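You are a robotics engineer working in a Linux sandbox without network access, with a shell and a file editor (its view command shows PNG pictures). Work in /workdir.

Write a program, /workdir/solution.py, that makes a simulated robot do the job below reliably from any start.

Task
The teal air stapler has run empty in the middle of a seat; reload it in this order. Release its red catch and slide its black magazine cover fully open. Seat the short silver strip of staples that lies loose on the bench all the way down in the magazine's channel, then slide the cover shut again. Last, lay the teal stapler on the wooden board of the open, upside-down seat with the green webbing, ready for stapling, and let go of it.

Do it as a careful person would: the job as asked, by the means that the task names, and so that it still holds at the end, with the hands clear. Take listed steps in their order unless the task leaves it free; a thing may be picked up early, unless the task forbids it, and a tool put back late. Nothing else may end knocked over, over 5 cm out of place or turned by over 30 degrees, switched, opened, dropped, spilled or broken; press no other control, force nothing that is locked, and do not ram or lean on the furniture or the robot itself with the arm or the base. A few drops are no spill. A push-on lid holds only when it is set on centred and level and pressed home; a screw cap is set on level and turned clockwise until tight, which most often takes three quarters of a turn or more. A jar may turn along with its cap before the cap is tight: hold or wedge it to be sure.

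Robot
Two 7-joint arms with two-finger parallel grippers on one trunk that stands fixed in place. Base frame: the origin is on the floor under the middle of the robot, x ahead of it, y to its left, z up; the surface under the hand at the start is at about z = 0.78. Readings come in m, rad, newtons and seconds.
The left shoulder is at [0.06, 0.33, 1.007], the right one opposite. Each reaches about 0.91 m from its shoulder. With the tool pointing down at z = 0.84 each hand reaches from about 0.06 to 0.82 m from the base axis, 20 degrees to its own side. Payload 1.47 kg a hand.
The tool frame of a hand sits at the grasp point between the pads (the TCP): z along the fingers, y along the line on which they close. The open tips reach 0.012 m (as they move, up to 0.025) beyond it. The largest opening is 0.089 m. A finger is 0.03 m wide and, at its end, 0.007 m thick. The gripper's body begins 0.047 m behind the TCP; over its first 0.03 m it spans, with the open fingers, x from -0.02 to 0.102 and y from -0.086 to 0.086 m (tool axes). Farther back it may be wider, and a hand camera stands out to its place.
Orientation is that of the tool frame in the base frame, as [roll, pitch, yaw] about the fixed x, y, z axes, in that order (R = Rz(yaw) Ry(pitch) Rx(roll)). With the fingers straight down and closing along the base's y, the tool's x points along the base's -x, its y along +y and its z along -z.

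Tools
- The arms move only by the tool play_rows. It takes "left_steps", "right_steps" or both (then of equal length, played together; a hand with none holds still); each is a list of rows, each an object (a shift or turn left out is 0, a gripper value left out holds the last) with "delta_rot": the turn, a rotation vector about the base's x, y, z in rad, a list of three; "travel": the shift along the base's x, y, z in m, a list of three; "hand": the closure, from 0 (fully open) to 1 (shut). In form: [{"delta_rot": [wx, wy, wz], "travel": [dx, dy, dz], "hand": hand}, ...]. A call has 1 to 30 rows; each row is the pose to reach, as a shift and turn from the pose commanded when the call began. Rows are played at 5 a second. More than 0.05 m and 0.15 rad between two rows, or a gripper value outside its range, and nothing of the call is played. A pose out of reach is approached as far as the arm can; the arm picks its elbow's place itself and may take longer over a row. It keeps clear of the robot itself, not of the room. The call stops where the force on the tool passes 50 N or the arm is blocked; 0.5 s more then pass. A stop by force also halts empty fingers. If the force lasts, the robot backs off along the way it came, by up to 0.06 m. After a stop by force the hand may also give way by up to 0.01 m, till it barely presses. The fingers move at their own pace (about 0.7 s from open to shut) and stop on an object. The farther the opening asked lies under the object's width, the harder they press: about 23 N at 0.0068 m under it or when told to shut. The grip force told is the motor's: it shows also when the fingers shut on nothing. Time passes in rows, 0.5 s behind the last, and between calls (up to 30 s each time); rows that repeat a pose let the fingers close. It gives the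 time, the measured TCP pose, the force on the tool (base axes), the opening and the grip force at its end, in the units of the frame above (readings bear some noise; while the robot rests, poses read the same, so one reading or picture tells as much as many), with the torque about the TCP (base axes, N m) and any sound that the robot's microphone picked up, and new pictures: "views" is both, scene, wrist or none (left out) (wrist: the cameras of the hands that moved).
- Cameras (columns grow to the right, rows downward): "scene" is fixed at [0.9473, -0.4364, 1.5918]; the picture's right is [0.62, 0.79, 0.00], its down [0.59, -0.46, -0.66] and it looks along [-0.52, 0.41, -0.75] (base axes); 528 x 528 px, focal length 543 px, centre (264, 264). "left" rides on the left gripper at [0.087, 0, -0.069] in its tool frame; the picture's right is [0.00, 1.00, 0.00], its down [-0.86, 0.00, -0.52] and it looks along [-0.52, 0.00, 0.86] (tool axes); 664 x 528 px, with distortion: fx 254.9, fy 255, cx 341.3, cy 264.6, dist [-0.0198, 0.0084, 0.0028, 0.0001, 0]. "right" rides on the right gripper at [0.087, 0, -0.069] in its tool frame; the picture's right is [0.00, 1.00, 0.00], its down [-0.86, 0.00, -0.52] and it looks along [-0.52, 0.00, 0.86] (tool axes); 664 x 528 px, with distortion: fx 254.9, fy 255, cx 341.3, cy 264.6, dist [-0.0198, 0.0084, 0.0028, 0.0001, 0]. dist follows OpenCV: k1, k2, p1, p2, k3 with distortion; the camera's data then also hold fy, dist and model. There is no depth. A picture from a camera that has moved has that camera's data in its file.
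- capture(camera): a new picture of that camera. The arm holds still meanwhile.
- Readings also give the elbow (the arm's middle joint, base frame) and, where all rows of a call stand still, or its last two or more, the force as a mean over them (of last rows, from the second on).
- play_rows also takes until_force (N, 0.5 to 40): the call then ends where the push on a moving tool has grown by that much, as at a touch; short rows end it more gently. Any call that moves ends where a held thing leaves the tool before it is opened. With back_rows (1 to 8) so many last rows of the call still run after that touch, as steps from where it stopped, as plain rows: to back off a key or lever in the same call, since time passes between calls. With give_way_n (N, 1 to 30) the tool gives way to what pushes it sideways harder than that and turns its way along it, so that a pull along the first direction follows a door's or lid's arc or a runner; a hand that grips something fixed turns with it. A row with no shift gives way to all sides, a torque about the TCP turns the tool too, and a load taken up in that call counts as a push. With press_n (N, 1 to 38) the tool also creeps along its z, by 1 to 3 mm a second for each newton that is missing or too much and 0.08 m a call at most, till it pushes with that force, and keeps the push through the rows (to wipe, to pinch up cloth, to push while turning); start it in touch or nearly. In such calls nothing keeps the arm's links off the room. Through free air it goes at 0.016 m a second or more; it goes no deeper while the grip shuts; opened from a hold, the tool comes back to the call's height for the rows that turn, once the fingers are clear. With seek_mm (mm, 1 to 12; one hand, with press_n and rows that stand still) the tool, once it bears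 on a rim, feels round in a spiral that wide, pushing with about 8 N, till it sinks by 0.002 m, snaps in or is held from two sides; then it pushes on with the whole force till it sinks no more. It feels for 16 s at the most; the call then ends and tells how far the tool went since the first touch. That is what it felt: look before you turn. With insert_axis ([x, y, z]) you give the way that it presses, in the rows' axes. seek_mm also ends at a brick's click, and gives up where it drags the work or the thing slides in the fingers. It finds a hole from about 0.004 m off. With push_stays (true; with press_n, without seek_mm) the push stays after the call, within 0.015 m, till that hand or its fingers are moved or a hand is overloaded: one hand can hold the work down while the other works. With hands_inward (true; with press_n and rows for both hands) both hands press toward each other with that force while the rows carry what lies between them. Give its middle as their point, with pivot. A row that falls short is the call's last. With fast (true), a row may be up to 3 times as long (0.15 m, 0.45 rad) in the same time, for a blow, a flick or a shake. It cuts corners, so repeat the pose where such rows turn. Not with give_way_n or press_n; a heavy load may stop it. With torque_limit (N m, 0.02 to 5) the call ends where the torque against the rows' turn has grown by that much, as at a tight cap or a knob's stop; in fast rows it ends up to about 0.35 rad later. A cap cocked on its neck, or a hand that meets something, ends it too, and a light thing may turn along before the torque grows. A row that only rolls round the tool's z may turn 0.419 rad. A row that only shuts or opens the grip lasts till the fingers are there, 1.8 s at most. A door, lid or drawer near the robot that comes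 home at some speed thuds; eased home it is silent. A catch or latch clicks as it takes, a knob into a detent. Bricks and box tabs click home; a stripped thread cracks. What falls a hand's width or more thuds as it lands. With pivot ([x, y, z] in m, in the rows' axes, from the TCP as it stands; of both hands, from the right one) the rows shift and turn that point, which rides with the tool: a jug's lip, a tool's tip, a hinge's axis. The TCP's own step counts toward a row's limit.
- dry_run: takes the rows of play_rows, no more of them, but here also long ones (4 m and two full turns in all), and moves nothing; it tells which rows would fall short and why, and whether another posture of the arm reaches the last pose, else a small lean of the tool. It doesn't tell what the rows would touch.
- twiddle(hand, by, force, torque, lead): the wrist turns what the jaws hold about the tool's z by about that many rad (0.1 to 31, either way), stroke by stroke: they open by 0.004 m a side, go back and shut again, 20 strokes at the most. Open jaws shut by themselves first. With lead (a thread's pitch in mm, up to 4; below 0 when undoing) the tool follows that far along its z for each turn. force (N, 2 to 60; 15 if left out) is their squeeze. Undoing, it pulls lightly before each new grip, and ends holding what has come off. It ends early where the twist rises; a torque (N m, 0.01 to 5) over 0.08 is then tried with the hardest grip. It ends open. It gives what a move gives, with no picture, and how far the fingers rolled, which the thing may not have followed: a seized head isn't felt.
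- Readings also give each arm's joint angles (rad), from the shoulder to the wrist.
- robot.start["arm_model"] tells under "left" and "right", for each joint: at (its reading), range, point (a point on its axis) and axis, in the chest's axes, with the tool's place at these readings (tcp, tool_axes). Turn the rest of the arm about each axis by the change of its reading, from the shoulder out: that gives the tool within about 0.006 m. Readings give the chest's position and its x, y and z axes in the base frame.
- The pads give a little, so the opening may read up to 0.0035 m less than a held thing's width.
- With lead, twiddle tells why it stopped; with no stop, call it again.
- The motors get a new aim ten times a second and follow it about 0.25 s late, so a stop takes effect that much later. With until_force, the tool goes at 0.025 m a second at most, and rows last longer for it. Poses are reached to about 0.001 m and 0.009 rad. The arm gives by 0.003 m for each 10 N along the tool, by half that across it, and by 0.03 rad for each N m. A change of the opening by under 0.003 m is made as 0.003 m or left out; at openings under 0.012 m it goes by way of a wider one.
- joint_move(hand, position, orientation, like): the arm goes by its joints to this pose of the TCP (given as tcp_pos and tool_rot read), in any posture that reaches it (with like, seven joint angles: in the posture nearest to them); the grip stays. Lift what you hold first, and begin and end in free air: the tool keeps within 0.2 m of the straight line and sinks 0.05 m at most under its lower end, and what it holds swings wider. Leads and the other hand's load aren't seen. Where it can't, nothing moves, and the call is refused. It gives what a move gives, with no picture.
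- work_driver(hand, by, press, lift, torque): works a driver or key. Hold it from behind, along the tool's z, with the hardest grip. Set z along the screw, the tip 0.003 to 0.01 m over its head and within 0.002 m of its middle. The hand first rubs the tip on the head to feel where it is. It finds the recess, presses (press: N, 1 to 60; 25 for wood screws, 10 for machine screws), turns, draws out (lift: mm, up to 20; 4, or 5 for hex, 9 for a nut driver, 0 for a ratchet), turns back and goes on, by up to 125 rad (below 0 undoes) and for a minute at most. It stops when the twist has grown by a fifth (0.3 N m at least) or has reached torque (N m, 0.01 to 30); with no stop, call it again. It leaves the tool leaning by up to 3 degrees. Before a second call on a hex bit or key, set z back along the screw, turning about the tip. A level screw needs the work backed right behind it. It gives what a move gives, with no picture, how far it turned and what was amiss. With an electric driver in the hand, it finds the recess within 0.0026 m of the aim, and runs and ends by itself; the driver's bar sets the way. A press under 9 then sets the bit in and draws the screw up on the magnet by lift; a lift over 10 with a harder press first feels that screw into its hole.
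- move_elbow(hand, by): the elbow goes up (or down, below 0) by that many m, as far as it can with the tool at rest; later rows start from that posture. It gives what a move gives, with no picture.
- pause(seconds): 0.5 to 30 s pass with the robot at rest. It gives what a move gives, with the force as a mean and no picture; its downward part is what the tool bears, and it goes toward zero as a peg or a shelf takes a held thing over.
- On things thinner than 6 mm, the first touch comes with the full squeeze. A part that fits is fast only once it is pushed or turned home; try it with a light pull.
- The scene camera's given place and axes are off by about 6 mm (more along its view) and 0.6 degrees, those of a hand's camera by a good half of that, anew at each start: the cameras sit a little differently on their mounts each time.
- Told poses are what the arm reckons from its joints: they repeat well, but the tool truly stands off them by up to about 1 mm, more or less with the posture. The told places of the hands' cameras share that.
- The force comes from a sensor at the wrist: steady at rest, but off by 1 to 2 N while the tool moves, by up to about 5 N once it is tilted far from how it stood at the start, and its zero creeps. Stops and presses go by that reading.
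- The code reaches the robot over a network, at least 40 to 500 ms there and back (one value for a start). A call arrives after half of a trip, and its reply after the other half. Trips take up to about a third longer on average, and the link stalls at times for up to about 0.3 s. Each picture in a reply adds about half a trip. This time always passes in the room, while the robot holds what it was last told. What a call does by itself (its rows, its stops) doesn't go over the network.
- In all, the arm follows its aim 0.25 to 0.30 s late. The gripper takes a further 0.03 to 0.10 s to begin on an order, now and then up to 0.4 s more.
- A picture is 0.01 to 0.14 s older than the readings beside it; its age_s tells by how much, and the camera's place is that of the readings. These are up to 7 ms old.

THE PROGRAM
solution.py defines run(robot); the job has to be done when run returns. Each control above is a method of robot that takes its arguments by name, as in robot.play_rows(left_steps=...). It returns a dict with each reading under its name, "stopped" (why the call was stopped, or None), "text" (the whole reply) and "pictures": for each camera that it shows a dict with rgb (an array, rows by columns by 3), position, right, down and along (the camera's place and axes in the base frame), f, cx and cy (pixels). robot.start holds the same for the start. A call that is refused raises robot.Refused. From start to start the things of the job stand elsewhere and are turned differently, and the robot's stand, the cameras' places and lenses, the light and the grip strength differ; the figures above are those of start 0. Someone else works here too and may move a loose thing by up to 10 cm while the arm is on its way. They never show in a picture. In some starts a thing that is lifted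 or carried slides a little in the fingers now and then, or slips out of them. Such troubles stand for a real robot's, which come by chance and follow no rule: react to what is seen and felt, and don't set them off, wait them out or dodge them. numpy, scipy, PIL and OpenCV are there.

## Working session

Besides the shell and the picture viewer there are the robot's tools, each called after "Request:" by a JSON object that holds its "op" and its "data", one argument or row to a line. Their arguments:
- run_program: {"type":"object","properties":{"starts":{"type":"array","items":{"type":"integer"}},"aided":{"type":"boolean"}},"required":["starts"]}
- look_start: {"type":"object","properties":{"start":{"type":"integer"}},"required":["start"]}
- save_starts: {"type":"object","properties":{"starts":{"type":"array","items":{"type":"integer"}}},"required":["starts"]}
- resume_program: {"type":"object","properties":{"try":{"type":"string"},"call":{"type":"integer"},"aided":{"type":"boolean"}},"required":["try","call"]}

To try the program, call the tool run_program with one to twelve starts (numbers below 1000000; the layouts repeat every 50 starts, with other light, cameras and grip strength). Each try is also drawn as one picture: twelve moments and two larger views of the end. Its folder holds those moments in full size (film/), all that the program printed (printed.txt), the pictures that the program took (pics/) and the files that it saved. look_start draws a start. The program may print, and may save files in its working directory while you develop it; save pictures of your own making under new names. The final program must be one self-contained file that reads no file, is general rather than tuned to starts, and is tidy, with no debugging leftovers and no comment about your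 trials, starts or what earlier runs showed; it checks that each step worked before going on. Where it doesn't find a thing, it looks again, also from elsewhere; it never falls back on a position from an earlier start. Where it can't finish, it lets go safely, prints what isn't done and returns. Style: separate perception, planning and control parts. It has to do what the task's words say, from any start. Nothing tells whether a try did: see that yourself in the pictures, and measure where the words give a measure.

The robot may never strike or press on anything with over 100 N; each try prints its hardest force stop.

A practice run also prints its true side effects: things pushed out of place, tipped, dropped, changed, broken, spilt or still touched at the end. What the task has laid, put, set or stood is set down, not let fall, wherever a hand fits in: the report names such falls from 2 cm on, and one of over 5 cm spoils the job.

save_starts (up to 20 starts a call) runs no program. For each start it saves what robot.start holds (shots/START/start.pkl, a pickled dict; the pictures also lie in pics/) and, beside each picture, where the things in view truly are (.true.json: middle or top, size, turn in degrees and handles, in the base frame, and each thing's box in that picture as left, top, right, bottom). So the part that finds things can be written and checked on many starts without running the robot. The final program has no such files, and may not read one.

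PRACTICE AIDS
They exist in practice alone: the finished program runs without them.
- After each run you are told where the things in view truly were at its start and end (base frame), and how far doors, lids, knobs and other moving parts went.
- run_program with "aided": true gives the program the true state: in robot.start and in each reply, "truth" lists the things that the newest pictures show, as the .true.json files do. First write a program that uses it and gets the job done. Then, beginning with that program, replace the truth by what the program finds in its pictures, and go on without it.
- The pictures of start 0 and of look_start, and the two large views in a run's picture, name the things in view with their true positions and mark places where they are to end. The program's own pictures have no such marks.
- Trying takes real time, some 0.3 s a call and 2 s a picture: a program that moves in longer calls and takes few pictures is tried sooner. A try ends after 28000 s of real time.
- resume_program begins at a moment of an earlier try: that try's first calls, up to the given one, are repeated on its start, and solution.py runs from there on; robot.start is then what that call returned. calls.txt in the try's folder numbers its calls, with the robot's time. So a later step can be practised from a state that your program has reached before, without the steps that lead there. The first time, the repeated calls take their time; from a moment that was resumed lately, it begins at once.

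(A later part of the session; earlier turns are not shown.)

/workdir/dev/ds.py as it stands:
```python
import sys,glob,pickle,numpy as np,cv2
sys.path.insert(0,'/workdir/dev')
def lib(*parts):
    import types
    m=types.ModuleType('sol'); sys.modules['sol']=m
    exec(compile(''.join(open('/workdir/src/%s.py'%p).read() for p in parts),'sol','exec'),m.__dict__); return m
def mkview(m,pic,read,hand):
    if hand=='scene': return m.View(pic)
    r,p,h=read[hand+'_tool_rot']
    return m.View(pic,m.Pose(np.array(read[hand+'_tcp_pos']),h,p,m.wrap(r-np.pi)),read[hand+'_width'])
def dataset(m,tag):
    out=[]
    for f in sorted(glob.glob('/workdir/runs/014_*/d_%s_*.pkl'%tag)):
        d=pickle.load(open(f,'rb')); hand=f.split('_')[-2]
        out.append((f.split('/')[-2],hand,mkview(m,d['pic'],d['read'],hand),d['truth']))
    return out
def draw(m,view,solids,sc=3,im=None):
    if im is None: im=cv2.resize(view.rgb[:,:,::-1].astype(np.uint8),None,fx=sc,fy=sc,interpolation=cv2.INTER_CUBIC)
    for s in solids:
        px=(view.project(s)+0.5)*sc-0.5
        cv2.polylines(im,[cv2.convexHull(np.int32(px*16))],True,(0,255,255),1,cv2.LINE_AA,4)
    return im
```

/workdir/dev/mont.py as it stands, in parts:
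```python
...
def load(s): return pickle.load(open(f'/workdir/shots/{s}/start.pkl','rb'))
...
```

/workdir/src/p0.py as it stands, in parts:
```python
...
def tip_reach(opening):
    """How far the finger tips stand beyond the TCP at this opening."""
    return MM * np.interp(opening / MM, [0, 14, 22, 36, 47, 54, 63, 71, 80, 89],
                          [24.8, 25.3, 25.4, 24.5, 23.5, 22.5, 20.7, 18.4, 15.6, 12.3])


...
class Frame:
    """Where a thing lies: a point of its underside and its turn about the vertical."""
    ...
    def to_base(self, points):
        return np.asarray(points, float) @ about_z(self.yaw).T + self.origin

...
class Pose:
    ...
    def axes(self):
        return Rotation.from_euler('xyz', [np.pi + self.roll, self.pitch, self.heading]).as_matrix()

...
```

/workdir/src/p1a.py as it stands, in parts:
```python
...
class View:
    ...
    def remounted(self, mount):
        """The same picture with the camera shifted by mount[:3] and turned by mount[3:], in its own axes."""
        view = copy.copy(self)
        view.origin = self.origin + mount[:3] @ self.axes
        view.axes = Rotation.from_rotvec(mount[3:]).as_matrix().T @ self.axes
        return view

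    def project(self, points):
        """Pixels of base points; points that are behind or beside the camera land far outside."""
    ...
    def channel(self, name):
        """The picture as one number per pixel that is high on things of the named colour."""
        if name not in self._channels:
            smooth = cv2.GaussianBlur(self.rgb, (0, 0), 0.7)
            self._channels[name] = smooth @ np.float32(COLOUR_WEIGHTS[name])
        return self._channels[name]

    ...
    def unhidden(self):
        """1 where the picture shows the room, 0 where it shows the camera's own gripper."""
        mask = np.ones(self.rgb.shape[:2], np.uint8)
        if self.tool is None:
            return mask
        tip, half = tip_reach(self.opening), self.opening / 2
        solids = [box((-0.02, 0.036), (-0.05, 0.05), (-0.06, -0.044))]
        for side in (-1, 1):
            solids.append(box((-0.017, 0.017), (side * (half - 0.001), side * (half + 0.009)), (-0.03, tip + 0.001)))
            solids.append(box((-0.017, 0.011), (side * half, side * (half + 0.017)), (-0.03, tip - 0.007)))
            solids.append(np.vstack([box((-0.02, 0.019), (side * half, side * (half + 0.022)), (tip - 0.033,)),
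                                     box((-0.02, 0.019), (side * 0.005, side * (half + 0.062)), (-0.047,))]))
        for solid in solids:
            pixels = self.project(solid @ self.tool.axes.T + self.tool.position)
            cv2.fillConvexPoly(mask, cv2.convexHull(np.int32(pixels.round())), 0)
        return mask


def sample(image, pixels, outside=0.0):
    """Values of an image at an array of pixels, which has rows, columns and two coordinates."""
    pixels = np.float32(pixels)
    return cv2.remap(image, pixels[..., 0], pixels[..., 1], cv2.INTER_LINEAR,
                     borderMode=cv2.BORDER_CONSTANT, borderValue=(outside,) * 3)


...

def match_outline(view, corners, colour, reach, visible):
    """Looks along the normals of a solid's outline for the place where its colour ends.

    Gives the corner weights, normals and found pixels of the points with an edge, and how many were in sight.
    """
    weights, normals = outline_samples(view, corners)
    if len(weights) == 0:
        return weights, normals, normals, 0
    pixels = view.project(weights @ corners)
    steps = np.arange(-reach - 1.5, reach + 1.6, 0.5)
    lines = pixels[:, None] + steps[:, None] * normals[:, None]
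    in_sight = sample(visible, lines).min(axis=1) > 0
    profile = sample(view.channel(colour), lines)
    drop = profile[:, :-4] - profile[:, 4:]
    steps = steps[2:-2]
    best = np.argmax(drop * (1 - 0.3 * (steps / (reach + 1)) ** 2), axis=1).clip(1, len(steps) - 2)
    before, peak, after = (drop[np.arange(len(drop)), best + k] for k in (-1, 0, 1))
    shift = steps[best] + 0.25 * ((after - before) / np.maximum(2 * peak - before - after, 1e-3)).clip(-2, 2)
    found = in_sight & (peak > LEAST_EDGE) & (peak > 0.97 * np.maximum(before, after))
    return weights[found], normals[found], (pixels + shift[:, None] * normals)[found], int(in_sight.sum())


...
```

View /workdir/dev/m.png

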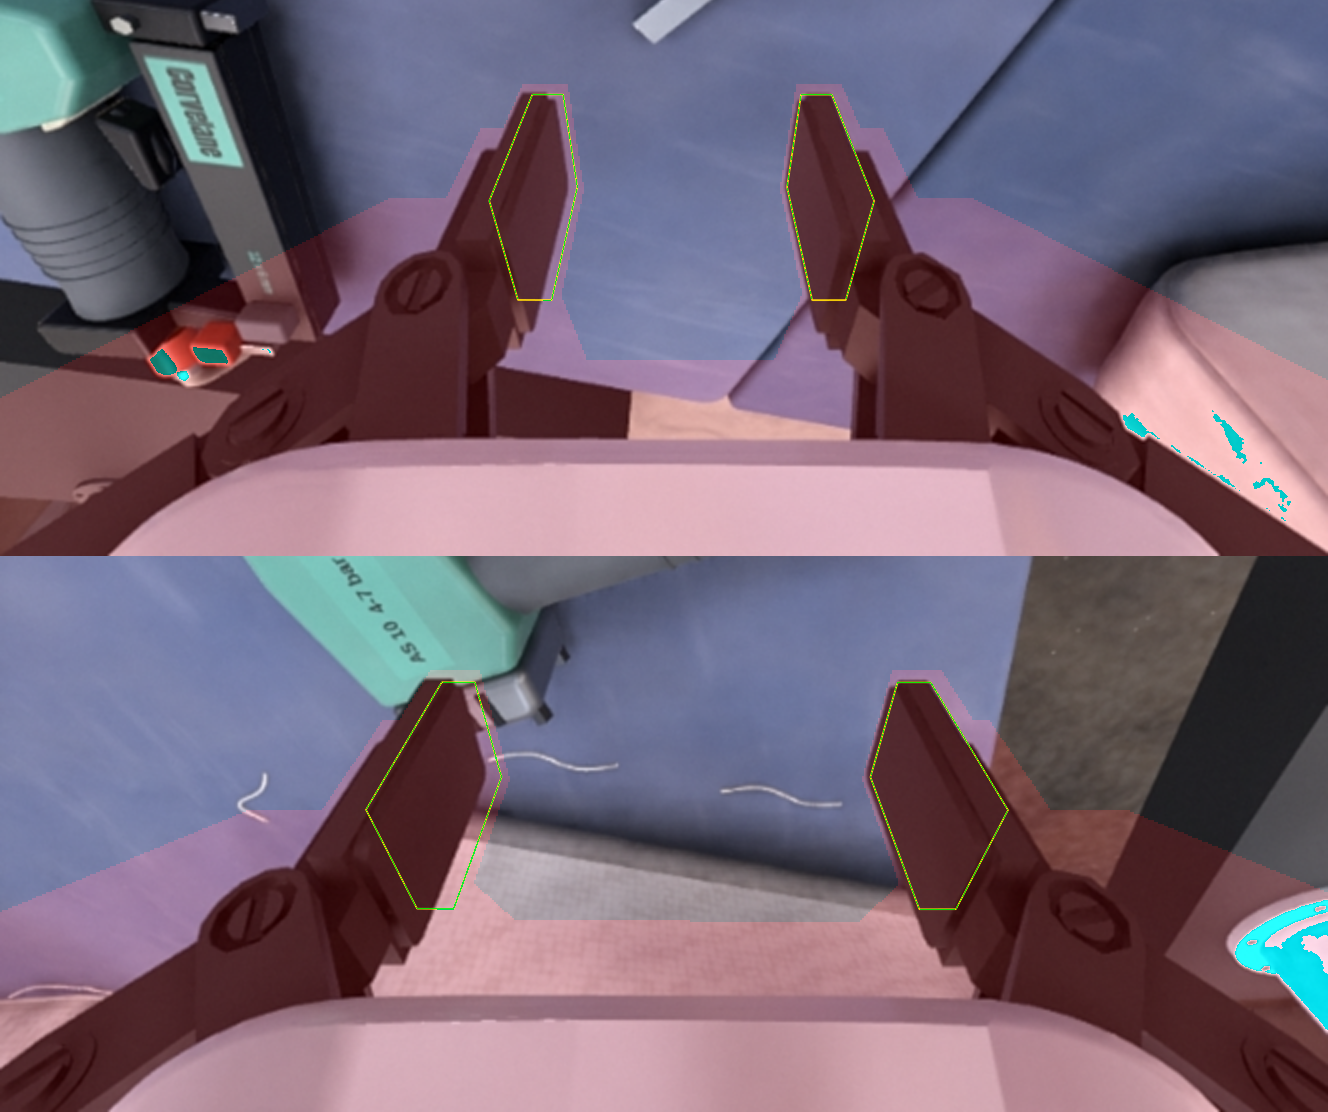

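```bash
cd /workdir/dev; cat > t2.py <<'E'
from ds import *
m=lib('p0','p1a'); D=dataset(m,'st')
H=m.box((-0.134,-0.07),(-0.05,0.035),(0,0.046)); ims=[]
for run,hand,v,T in D:
    a=T['air stapler']; F=m.Frame(np.array(a['centre'])*[1,1,0]+[0,0,.78],np.radians(a['yaw']))
    px=v.project(F.to_base(H)); lo,hi=px.min(0)-12,px.max(0)+12
    if lo.min()>0 and hi[0]<664 and hi[1]<400 and (hi-lo).max()>150:
        c=(lo+hi)/2; r=(hi-lo).max()/2
        im=cv2.getRectSubPix(v.rgb[:,:,::-1].astype(np.uint8),(int(2*r),int(2*r)),tuple(c)); ims.append(cv2.resize(im,(330,330),interpolation=cv2.INTER_CUBIC))
print(len(ims)); ims=ims[::max(1,len(ims)//8)][:8]
cv2.imwrite('m.png',np.vstack([np.hstack(ims[:4]),np.hstack(ims[4:8])]))
E
python3 t2.py
```

```text
19
```

View /workdir/dev/m.png

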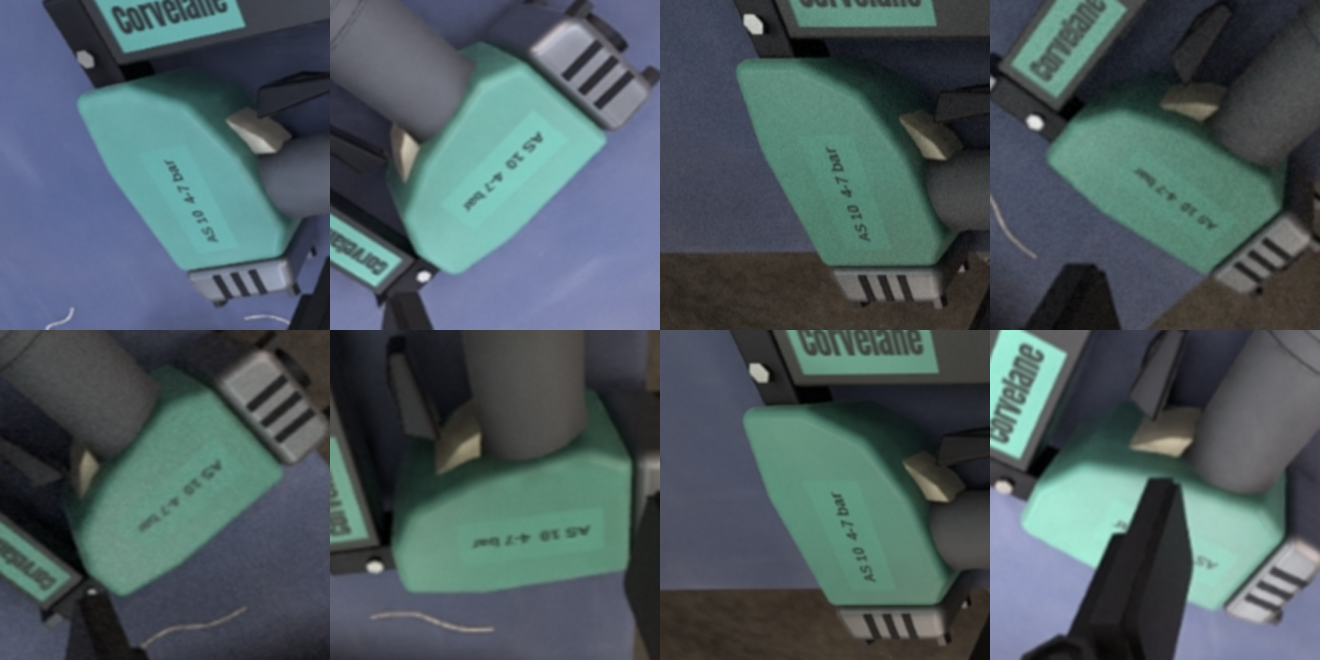

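```bash
cd /workdir; python3 - <<'E'
s=open('src/p1a.py').read()
s=s.replace("""solids = [box((-0.02, 0.036), (-0.05, 0.05), (-0.06, -0.044))]""","""solids = [box((-0.02, 0.03), (-0.05, 0.05), (-0.06, -0.046))]""")
s=s.replace("""            solids.append(np.vstack([box((-0.02, 0.019), (side * half, side * (half + 0.022)), (tip - 0.033,)),
                                     box((-0.02, 0.019), (side * 0.005, side * (half + 0.062)), (-0.047,))]))
""","""            solids.append(np.vstack([box((-0.02, 0.018), (side * half, side * (half + 0.019)), (tip - 0.036,)),
                                     box((-0.02, 0.018), (side * half / 2, side * (half / 2 + 0.052)), (-0.052,))]))
""")
s=s.replace("""def match_outline(view, corners, colour, reach, visible):""","""def match_outline(view, corners, colour, reach, visible, lowest=-np.inf):""")
s=s.replace("""    in_sight = sample(visible, lines).min(axis=1) > 0
""","""    in_sight = (sample(visible, lines).min(axis=1) > 0) & (weights @ corners[:, 2] > lowest)
""")
open('src/p1a.py','w').write(s)
E
cd dev; cat > ba.py <<'E'
from ds import *
from scipy.optimize import least_squares
from scipy.sparse import lil_matrix
m=lib('p0','p1a'); D=dataset(m,'st'); DS=dataset(m,'strip')+dataset(m,'seat')
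np.set_printoptions(linewidth=200,suppress=True,precision=2)
runs=sorted({d[0] for d in D}); cams=sorted({d[:2] for d in D})
M0=dict(label=[-103,-55.5,41.5,60.5,33],catch=[56.5,73.5,15,31,30,44,1.5],coup=[86,112,-21,23,9.5],
 head=[-131,-50,-134,0,-129,34,-105,35,-82,22,-70,0,-70,-38,-78,-50,41,3,46],fing=[15,-15,0,7,0,0,0])
M0={k:np.array(v,float) for k,v in M0.items()}
def solids(M):
    l=M['label']; c=M['catch']; u=M['coup']; h=M['head']
    a=np.arange(12)*np.pi/6
    P=h[:16].reshape(8,2); ctr=P.mean(0); ins=P-(P-ctr)/np.linalg.norm(P-ctr,axis=1,keepdims=True)*h[17]
    b=c[6]
    return [(m.box(l[:2],l[2:4],l[4:])/1000,'teal',-9),
     (np.vstack([m.box(c[:2],c[2:4],(c[4],c[5]-b)),m.box((c[0]+b,c[1]-b),(c[2]+b,c[3]-b),(c[5],))])/1000,'red',-9),
     (np.array([(x,u[2]+u[4]*np.cos(t),u[3]+u[4]*np.sin(t)) for x in u[:2] for t in a])/1000,'red',-9),
     (np.vstack([np.c_[P,np.full(8,4)],np.c_[P,np.full(8,h[16])],np.c_[ins,np.full(8,h[18])]])/1000,'teal',0.815)]
def fingers(M,v):
    f=M['fing']/1000; tip=m.tip_reach(v.opening)+f[4+int(np.argmin(abs(np.array([.047,.054,.089])-v.opening)))]; half=v.opening/2+f[2]
    return [m.box((f[1],f[0]),(s*half,s*(half+f[3])),(tip-0.03,tip)) for s in(-1,1)]
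keys=list(M0); x0=np.concatenate([M0[k] for k in keys]); nM=len(x0); sig=[5.]*nM
def unM(x):
    o={};i=0
    for k in keys: o[k]=x[i:i+len(M0[k])]; i+=len(M0[k])
    return o
iC={c:nM+6*i for i,c in enumerate(cams)}; iR={r:nM+6*len(cams)+3*i for i,r in enumerate(runs)}; iV=nM+6*len(cams)+3*len(runs)
sig+=[3,3,3,6,6,6]*len(cams)+[0.4,0.4,6]*len(runs)+[0.4]*3*len(D)
x0=np.r_[x0,np.zeros(len(sig)-nM)]; sig=np.array(sig); x=x0.copy()
def view(x,d): return d[2].remounted(x[iC[d[:2]]:][:6]/1000)
def frame(x,i):
    d=D[i]; a=d[3]['air stapler']; r=x[iR[d[0]]:][:3]/1000
    return m.Frame(np.array(a['centre'])*[1,1,0]+[r[0],r[1],.78]+x[iV+3*i:][:3]/1000,np.radians(a['yaw'])+r[2])
ALL=D+DS
masks=[d[2].unhidden() for d in ALL]
for reach in (9,6,4,2.5,2,2):
    M=unM(x); S=solids(M); obs=[]
    for i,d in enumerate(ALL):
        v=view(x,d)
        if i<len(D):
            F=frame(x,i); vis=v.unhidden()
            for k,(c,col,low) in enumerate(S):
                w,n,q,_=m.match_outline(v,F.to_base(c),col,reach,vis,low)
                if len(w): obs.append((i,k,w,n,q))
        for k,c in enumerate(fingers(M,v)):
            cw=c@v.tool.axes.T+v.tool.position
            w,n,q,_=m.match_outline(v,cw,'dark',reach,np.ones_like(masks[0]))
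            loc=w@c; keep=(loc[:,2]>c[:,2].max()-0.0065)|((loc[:,0]<-0.0145)&(loc[:,2]>c[:,2].min()+1e-4))
            bg=m.sample(v.channel('dark'),(q+3*n)[:,None])[:,0]<-75 if len(q) else keep
            keep&=bg
            if keep.sum(): obs.append((i,10+k,w[keep],n[keep],q[keep]))
    def res(x,split=False):
        M=unM(x); S=solids(M); out=[]; V={}
        for i,k,w,n,q in obs:
            if i not in V: V[i]=view(x,ALL[i]),(frame(x,i) if i<len(D) else None)
            v,F=V[i]
            P=F.to_base(w@S[k][0]) if k<10 else (w@fingers(M,v)[k-10])@v.tool.axes.T+v.tool.position
            out.append(((v.project(P)-q)*n).sum(1))
        return out if split else np.concatenate(out)
    N=sum(len(o[2]) for o in obs); sp=lil_matrix((N,len(x)),dtype=int); r=0
    off=np.cumsum([0]+[len(M0[k]) for k in keys])
    for i,k,w,n,q in obs:
        sl=slice(r,r+len(w)); r+=len(w); kk=min(k,4)
        sp[sl,off[kk]:off[kk+1]]=1; sp[sl,iC[ALL[i][:2]]:iC[ALL[i][:2]]+6]=1
        if k<10: sp[sl,iR[D[i][0]]:iR[D[i][0]]+3]=1; sp[sl,iV+3*i:iV+3*i+3]=1
    from scipy.optimize._numdiff import approx_derivative
    J=approx_derivative(res,x,method='2-point',abs_step=1e-3,sparsity=sp.tocsr()); r0=res(x); dx=np.zeros_like(x)
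    for it in range(8):
        e=r0+J@dx; wt=1/(1+(e/(0.25*reach))**2)/(1.5**2)
        A=(J.T@J.multiply(wt[:,None])).toarray()+np.diag(1/sig**2)
        dx=np.linalg.solve(A,-J.T@(wt*r0)-(x-x0)/sig**2)
    x=x+dx; e=res(x,True)
    print(reach,N,[(k,round(float(np.median(abs(np.concatenate([a for a,o in zip(e,obs) if o[1]==k])))),2)) for k in (0,1,2,3,10,11)])
for k,v in unM(x).items(): print(k,v)
for c in cams: print(c,x[iC[c]:][:6])
for r in runs: print(r,x[iR[r]:][:3])
print('view offs',x[iV:].reshape(-1,3).std(0))
pickle.dump({'M':unM(x),'mounts':{c:x[iC[c]:][:6]/1000 for c in cams},'frames':[(frame(x,i).origin,frame(x,i).yaw) for i in range(len(D))]},open('ba.pkl','wb'))
ims=[]
for i in (4,28,40,55):
    v=view(x,D[i]); ims.append(draw(m,v,[frame(x,i).to_base(s[0]) for s in solids(unM(x))],2)[:700])
cv2.imwrite('m.png',cv2.resize(np.vstack([np.hstack(ims[:2]),np.hstack(ims[2:])]),None,fx=.7,fy=.7,interpolation=cv2.INTER_AREA))
E
time python3 ba.py
```

```text
9 17446 [(0, 0.14), (1, 0.37), (2, 0.28), (3, 0.24), (10, 0.91), (11, 0.72)]
6 19859 [(0, 0.11), (1, 0.3), (2, 0.21), (3, 0.16), (10, 0.79), (11, 0.68)]
4 19818 [(0, 0.11), (1, 0.3), (2, 0.19), (3, 0.14), (10, 0.76), (11, 0.68)]
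2.5 19499 [(0, 0.1), (1, 0.28), (2, 0.19), (3, 0.14), (10, 0.66), (11, 0.63)]
2 19170 [(0, 0.1), (1, 0.29), (2, 0.19), (3, 0.13), (10, 0.6), (11, 0.59)]
2 19173 [(0, 0.11), (1, 0.29), (2, 0.19), (3, 0.13), (10, 0.6), (11, 0.58)]
label [-102.99  -55.57   41.49   60.7    33.1 ]
catch [56.38 72.86 15.33 30.83 32.73 44.48  1.27]
coup [ 86.28 114.35 -21.99  22.57  10.56]
head [-123.5   -49.59 -126.69    2.12 -121.61   31.45 -100.39   31.99  -82.33   21.89  -72.24   -0.39  -66.28  -36.11  -74.37  -49.66   42.81    0.62   44.26]
fing [ 14.56 -15.01   0.26   7.54  -1.05  -1.21  -0.89]
('014_start1', 'left') [ 0.42  1.94 -4.21  0.28  5.12 -2.23]
('014_start1', 'right') [1.14 1.59 0.2  4.39 0.88 0.07]
('014_start10', 'left') [-0.2   3.09 -0.65  0.57  1.16 -1.75]
('014_start10', 'right') [-1.88 -2.21 -3.19 -6.03  4.16  1.93]
('014_start25', 'left') [ 2.26  0.4   6.33 -6.24  3.94  3.52]
('014_start25', 'right') [ 1.91 -0.09 -1.6  -1.87  0.06  0.88]
014_start1 [-0.4  -0.63  2.58]
014_start10 [-0.3   0.72 -0.13]
014_start25 [-0.45 -0.21  4.73]
view offs [0.38 0.44 0.16]
real	0m11.313s
user	0m10.536s
sys	0m0.821s
```

View /workdir/dev/m.png

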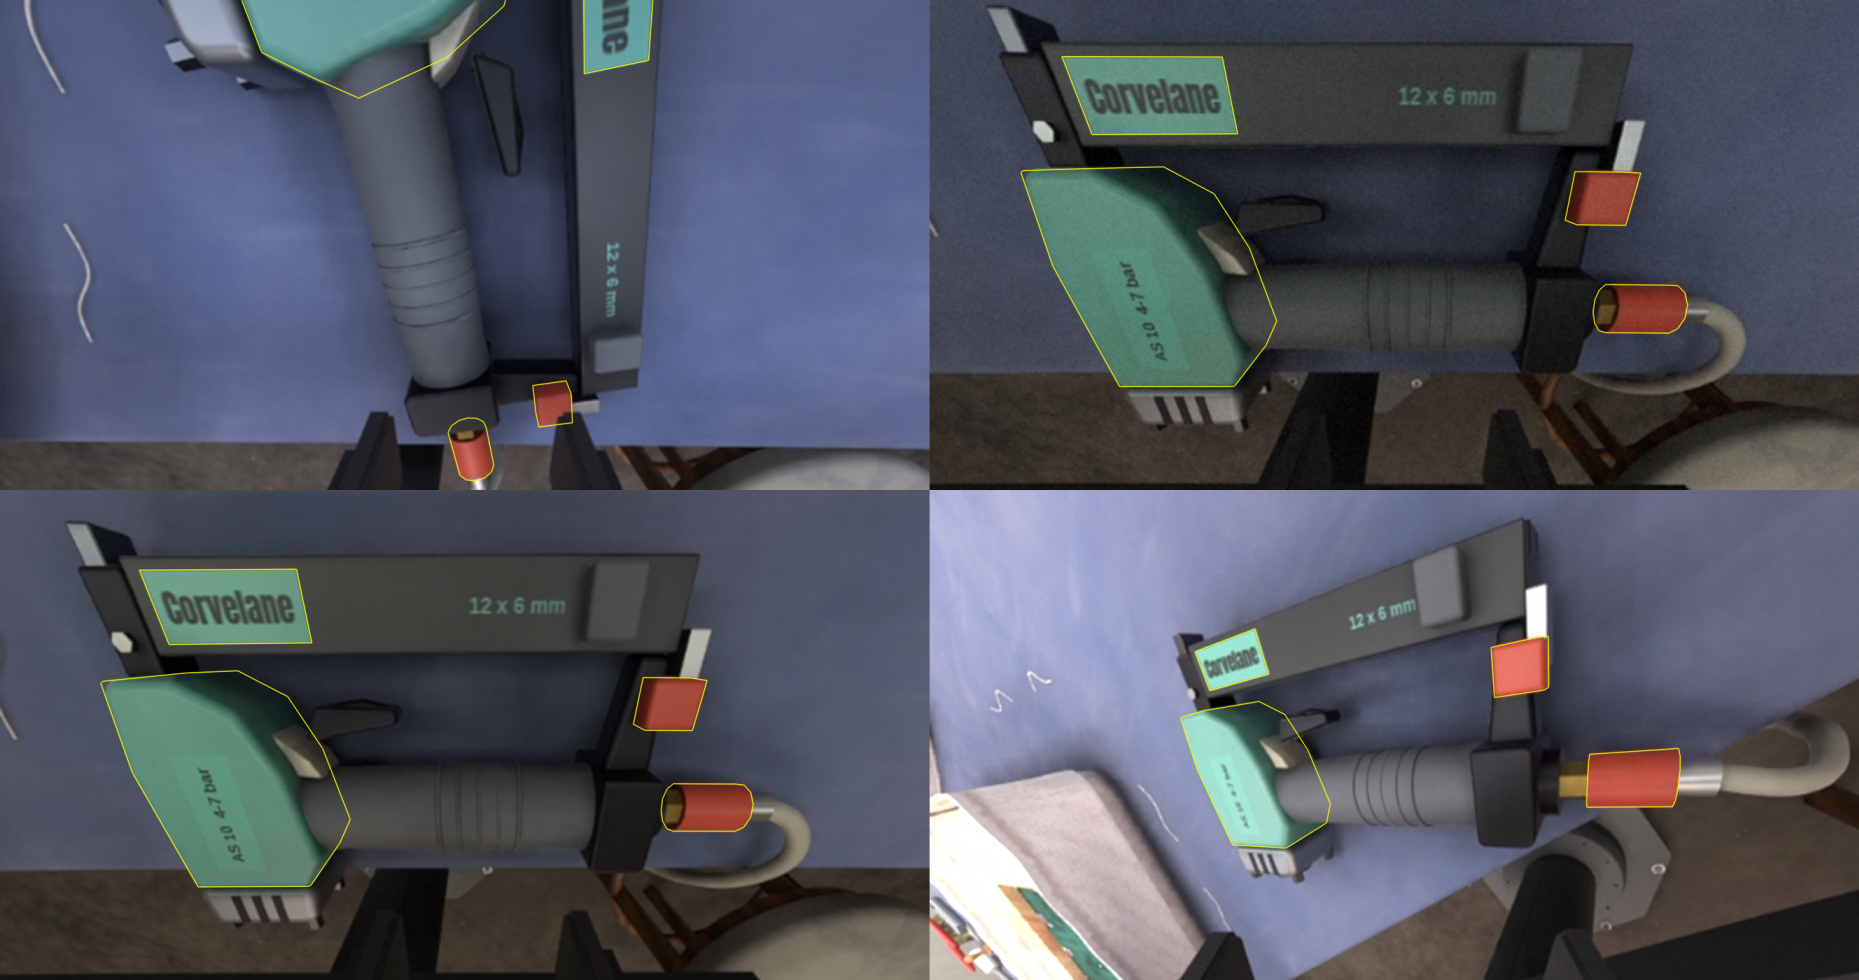

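```bash
cd /workdir/dev; cat > t3.py <<'E'
from ds import *
m=lib('p0','p1a'); B=pickle.load(open('ba.pkl','rb')); f=B['M']['fing']/1000
D=dataset(m,'strip'); E=dataset(m,'st'); ims=[]
for d in (D[1],D[9],E[0],E[60]):
    v=d[2].remounted(B['mounts'][d[:2]]); tip=m.tip_reach(v.opening)-0.001; half=v.opening/2+f[2]
    S=[m.box((f[1],f[0]),(s*half,s*(half+f[3])),(tip-0.03,tip))@v.tool.axes.T+v.tool.position for s in(-1,1)]
    v.rgb=np.clip(v.rgb*1.8,0,255); im=draw(m,v,S,6)
    row=[]
    for s in S:
        c=(v.project(s).mean(0)*6).astype(int); row.append(im[c[1]-230:c[1]+170,c[0]-170:c[0]+170])
    ims.append(np.hstack(row))
cv2.imwrite('m.png',np.vstack([np.hstack(ims[:2]),np.hstack(ims[2:])]))
E
python3 t3.py
```

```text
(no output)
```

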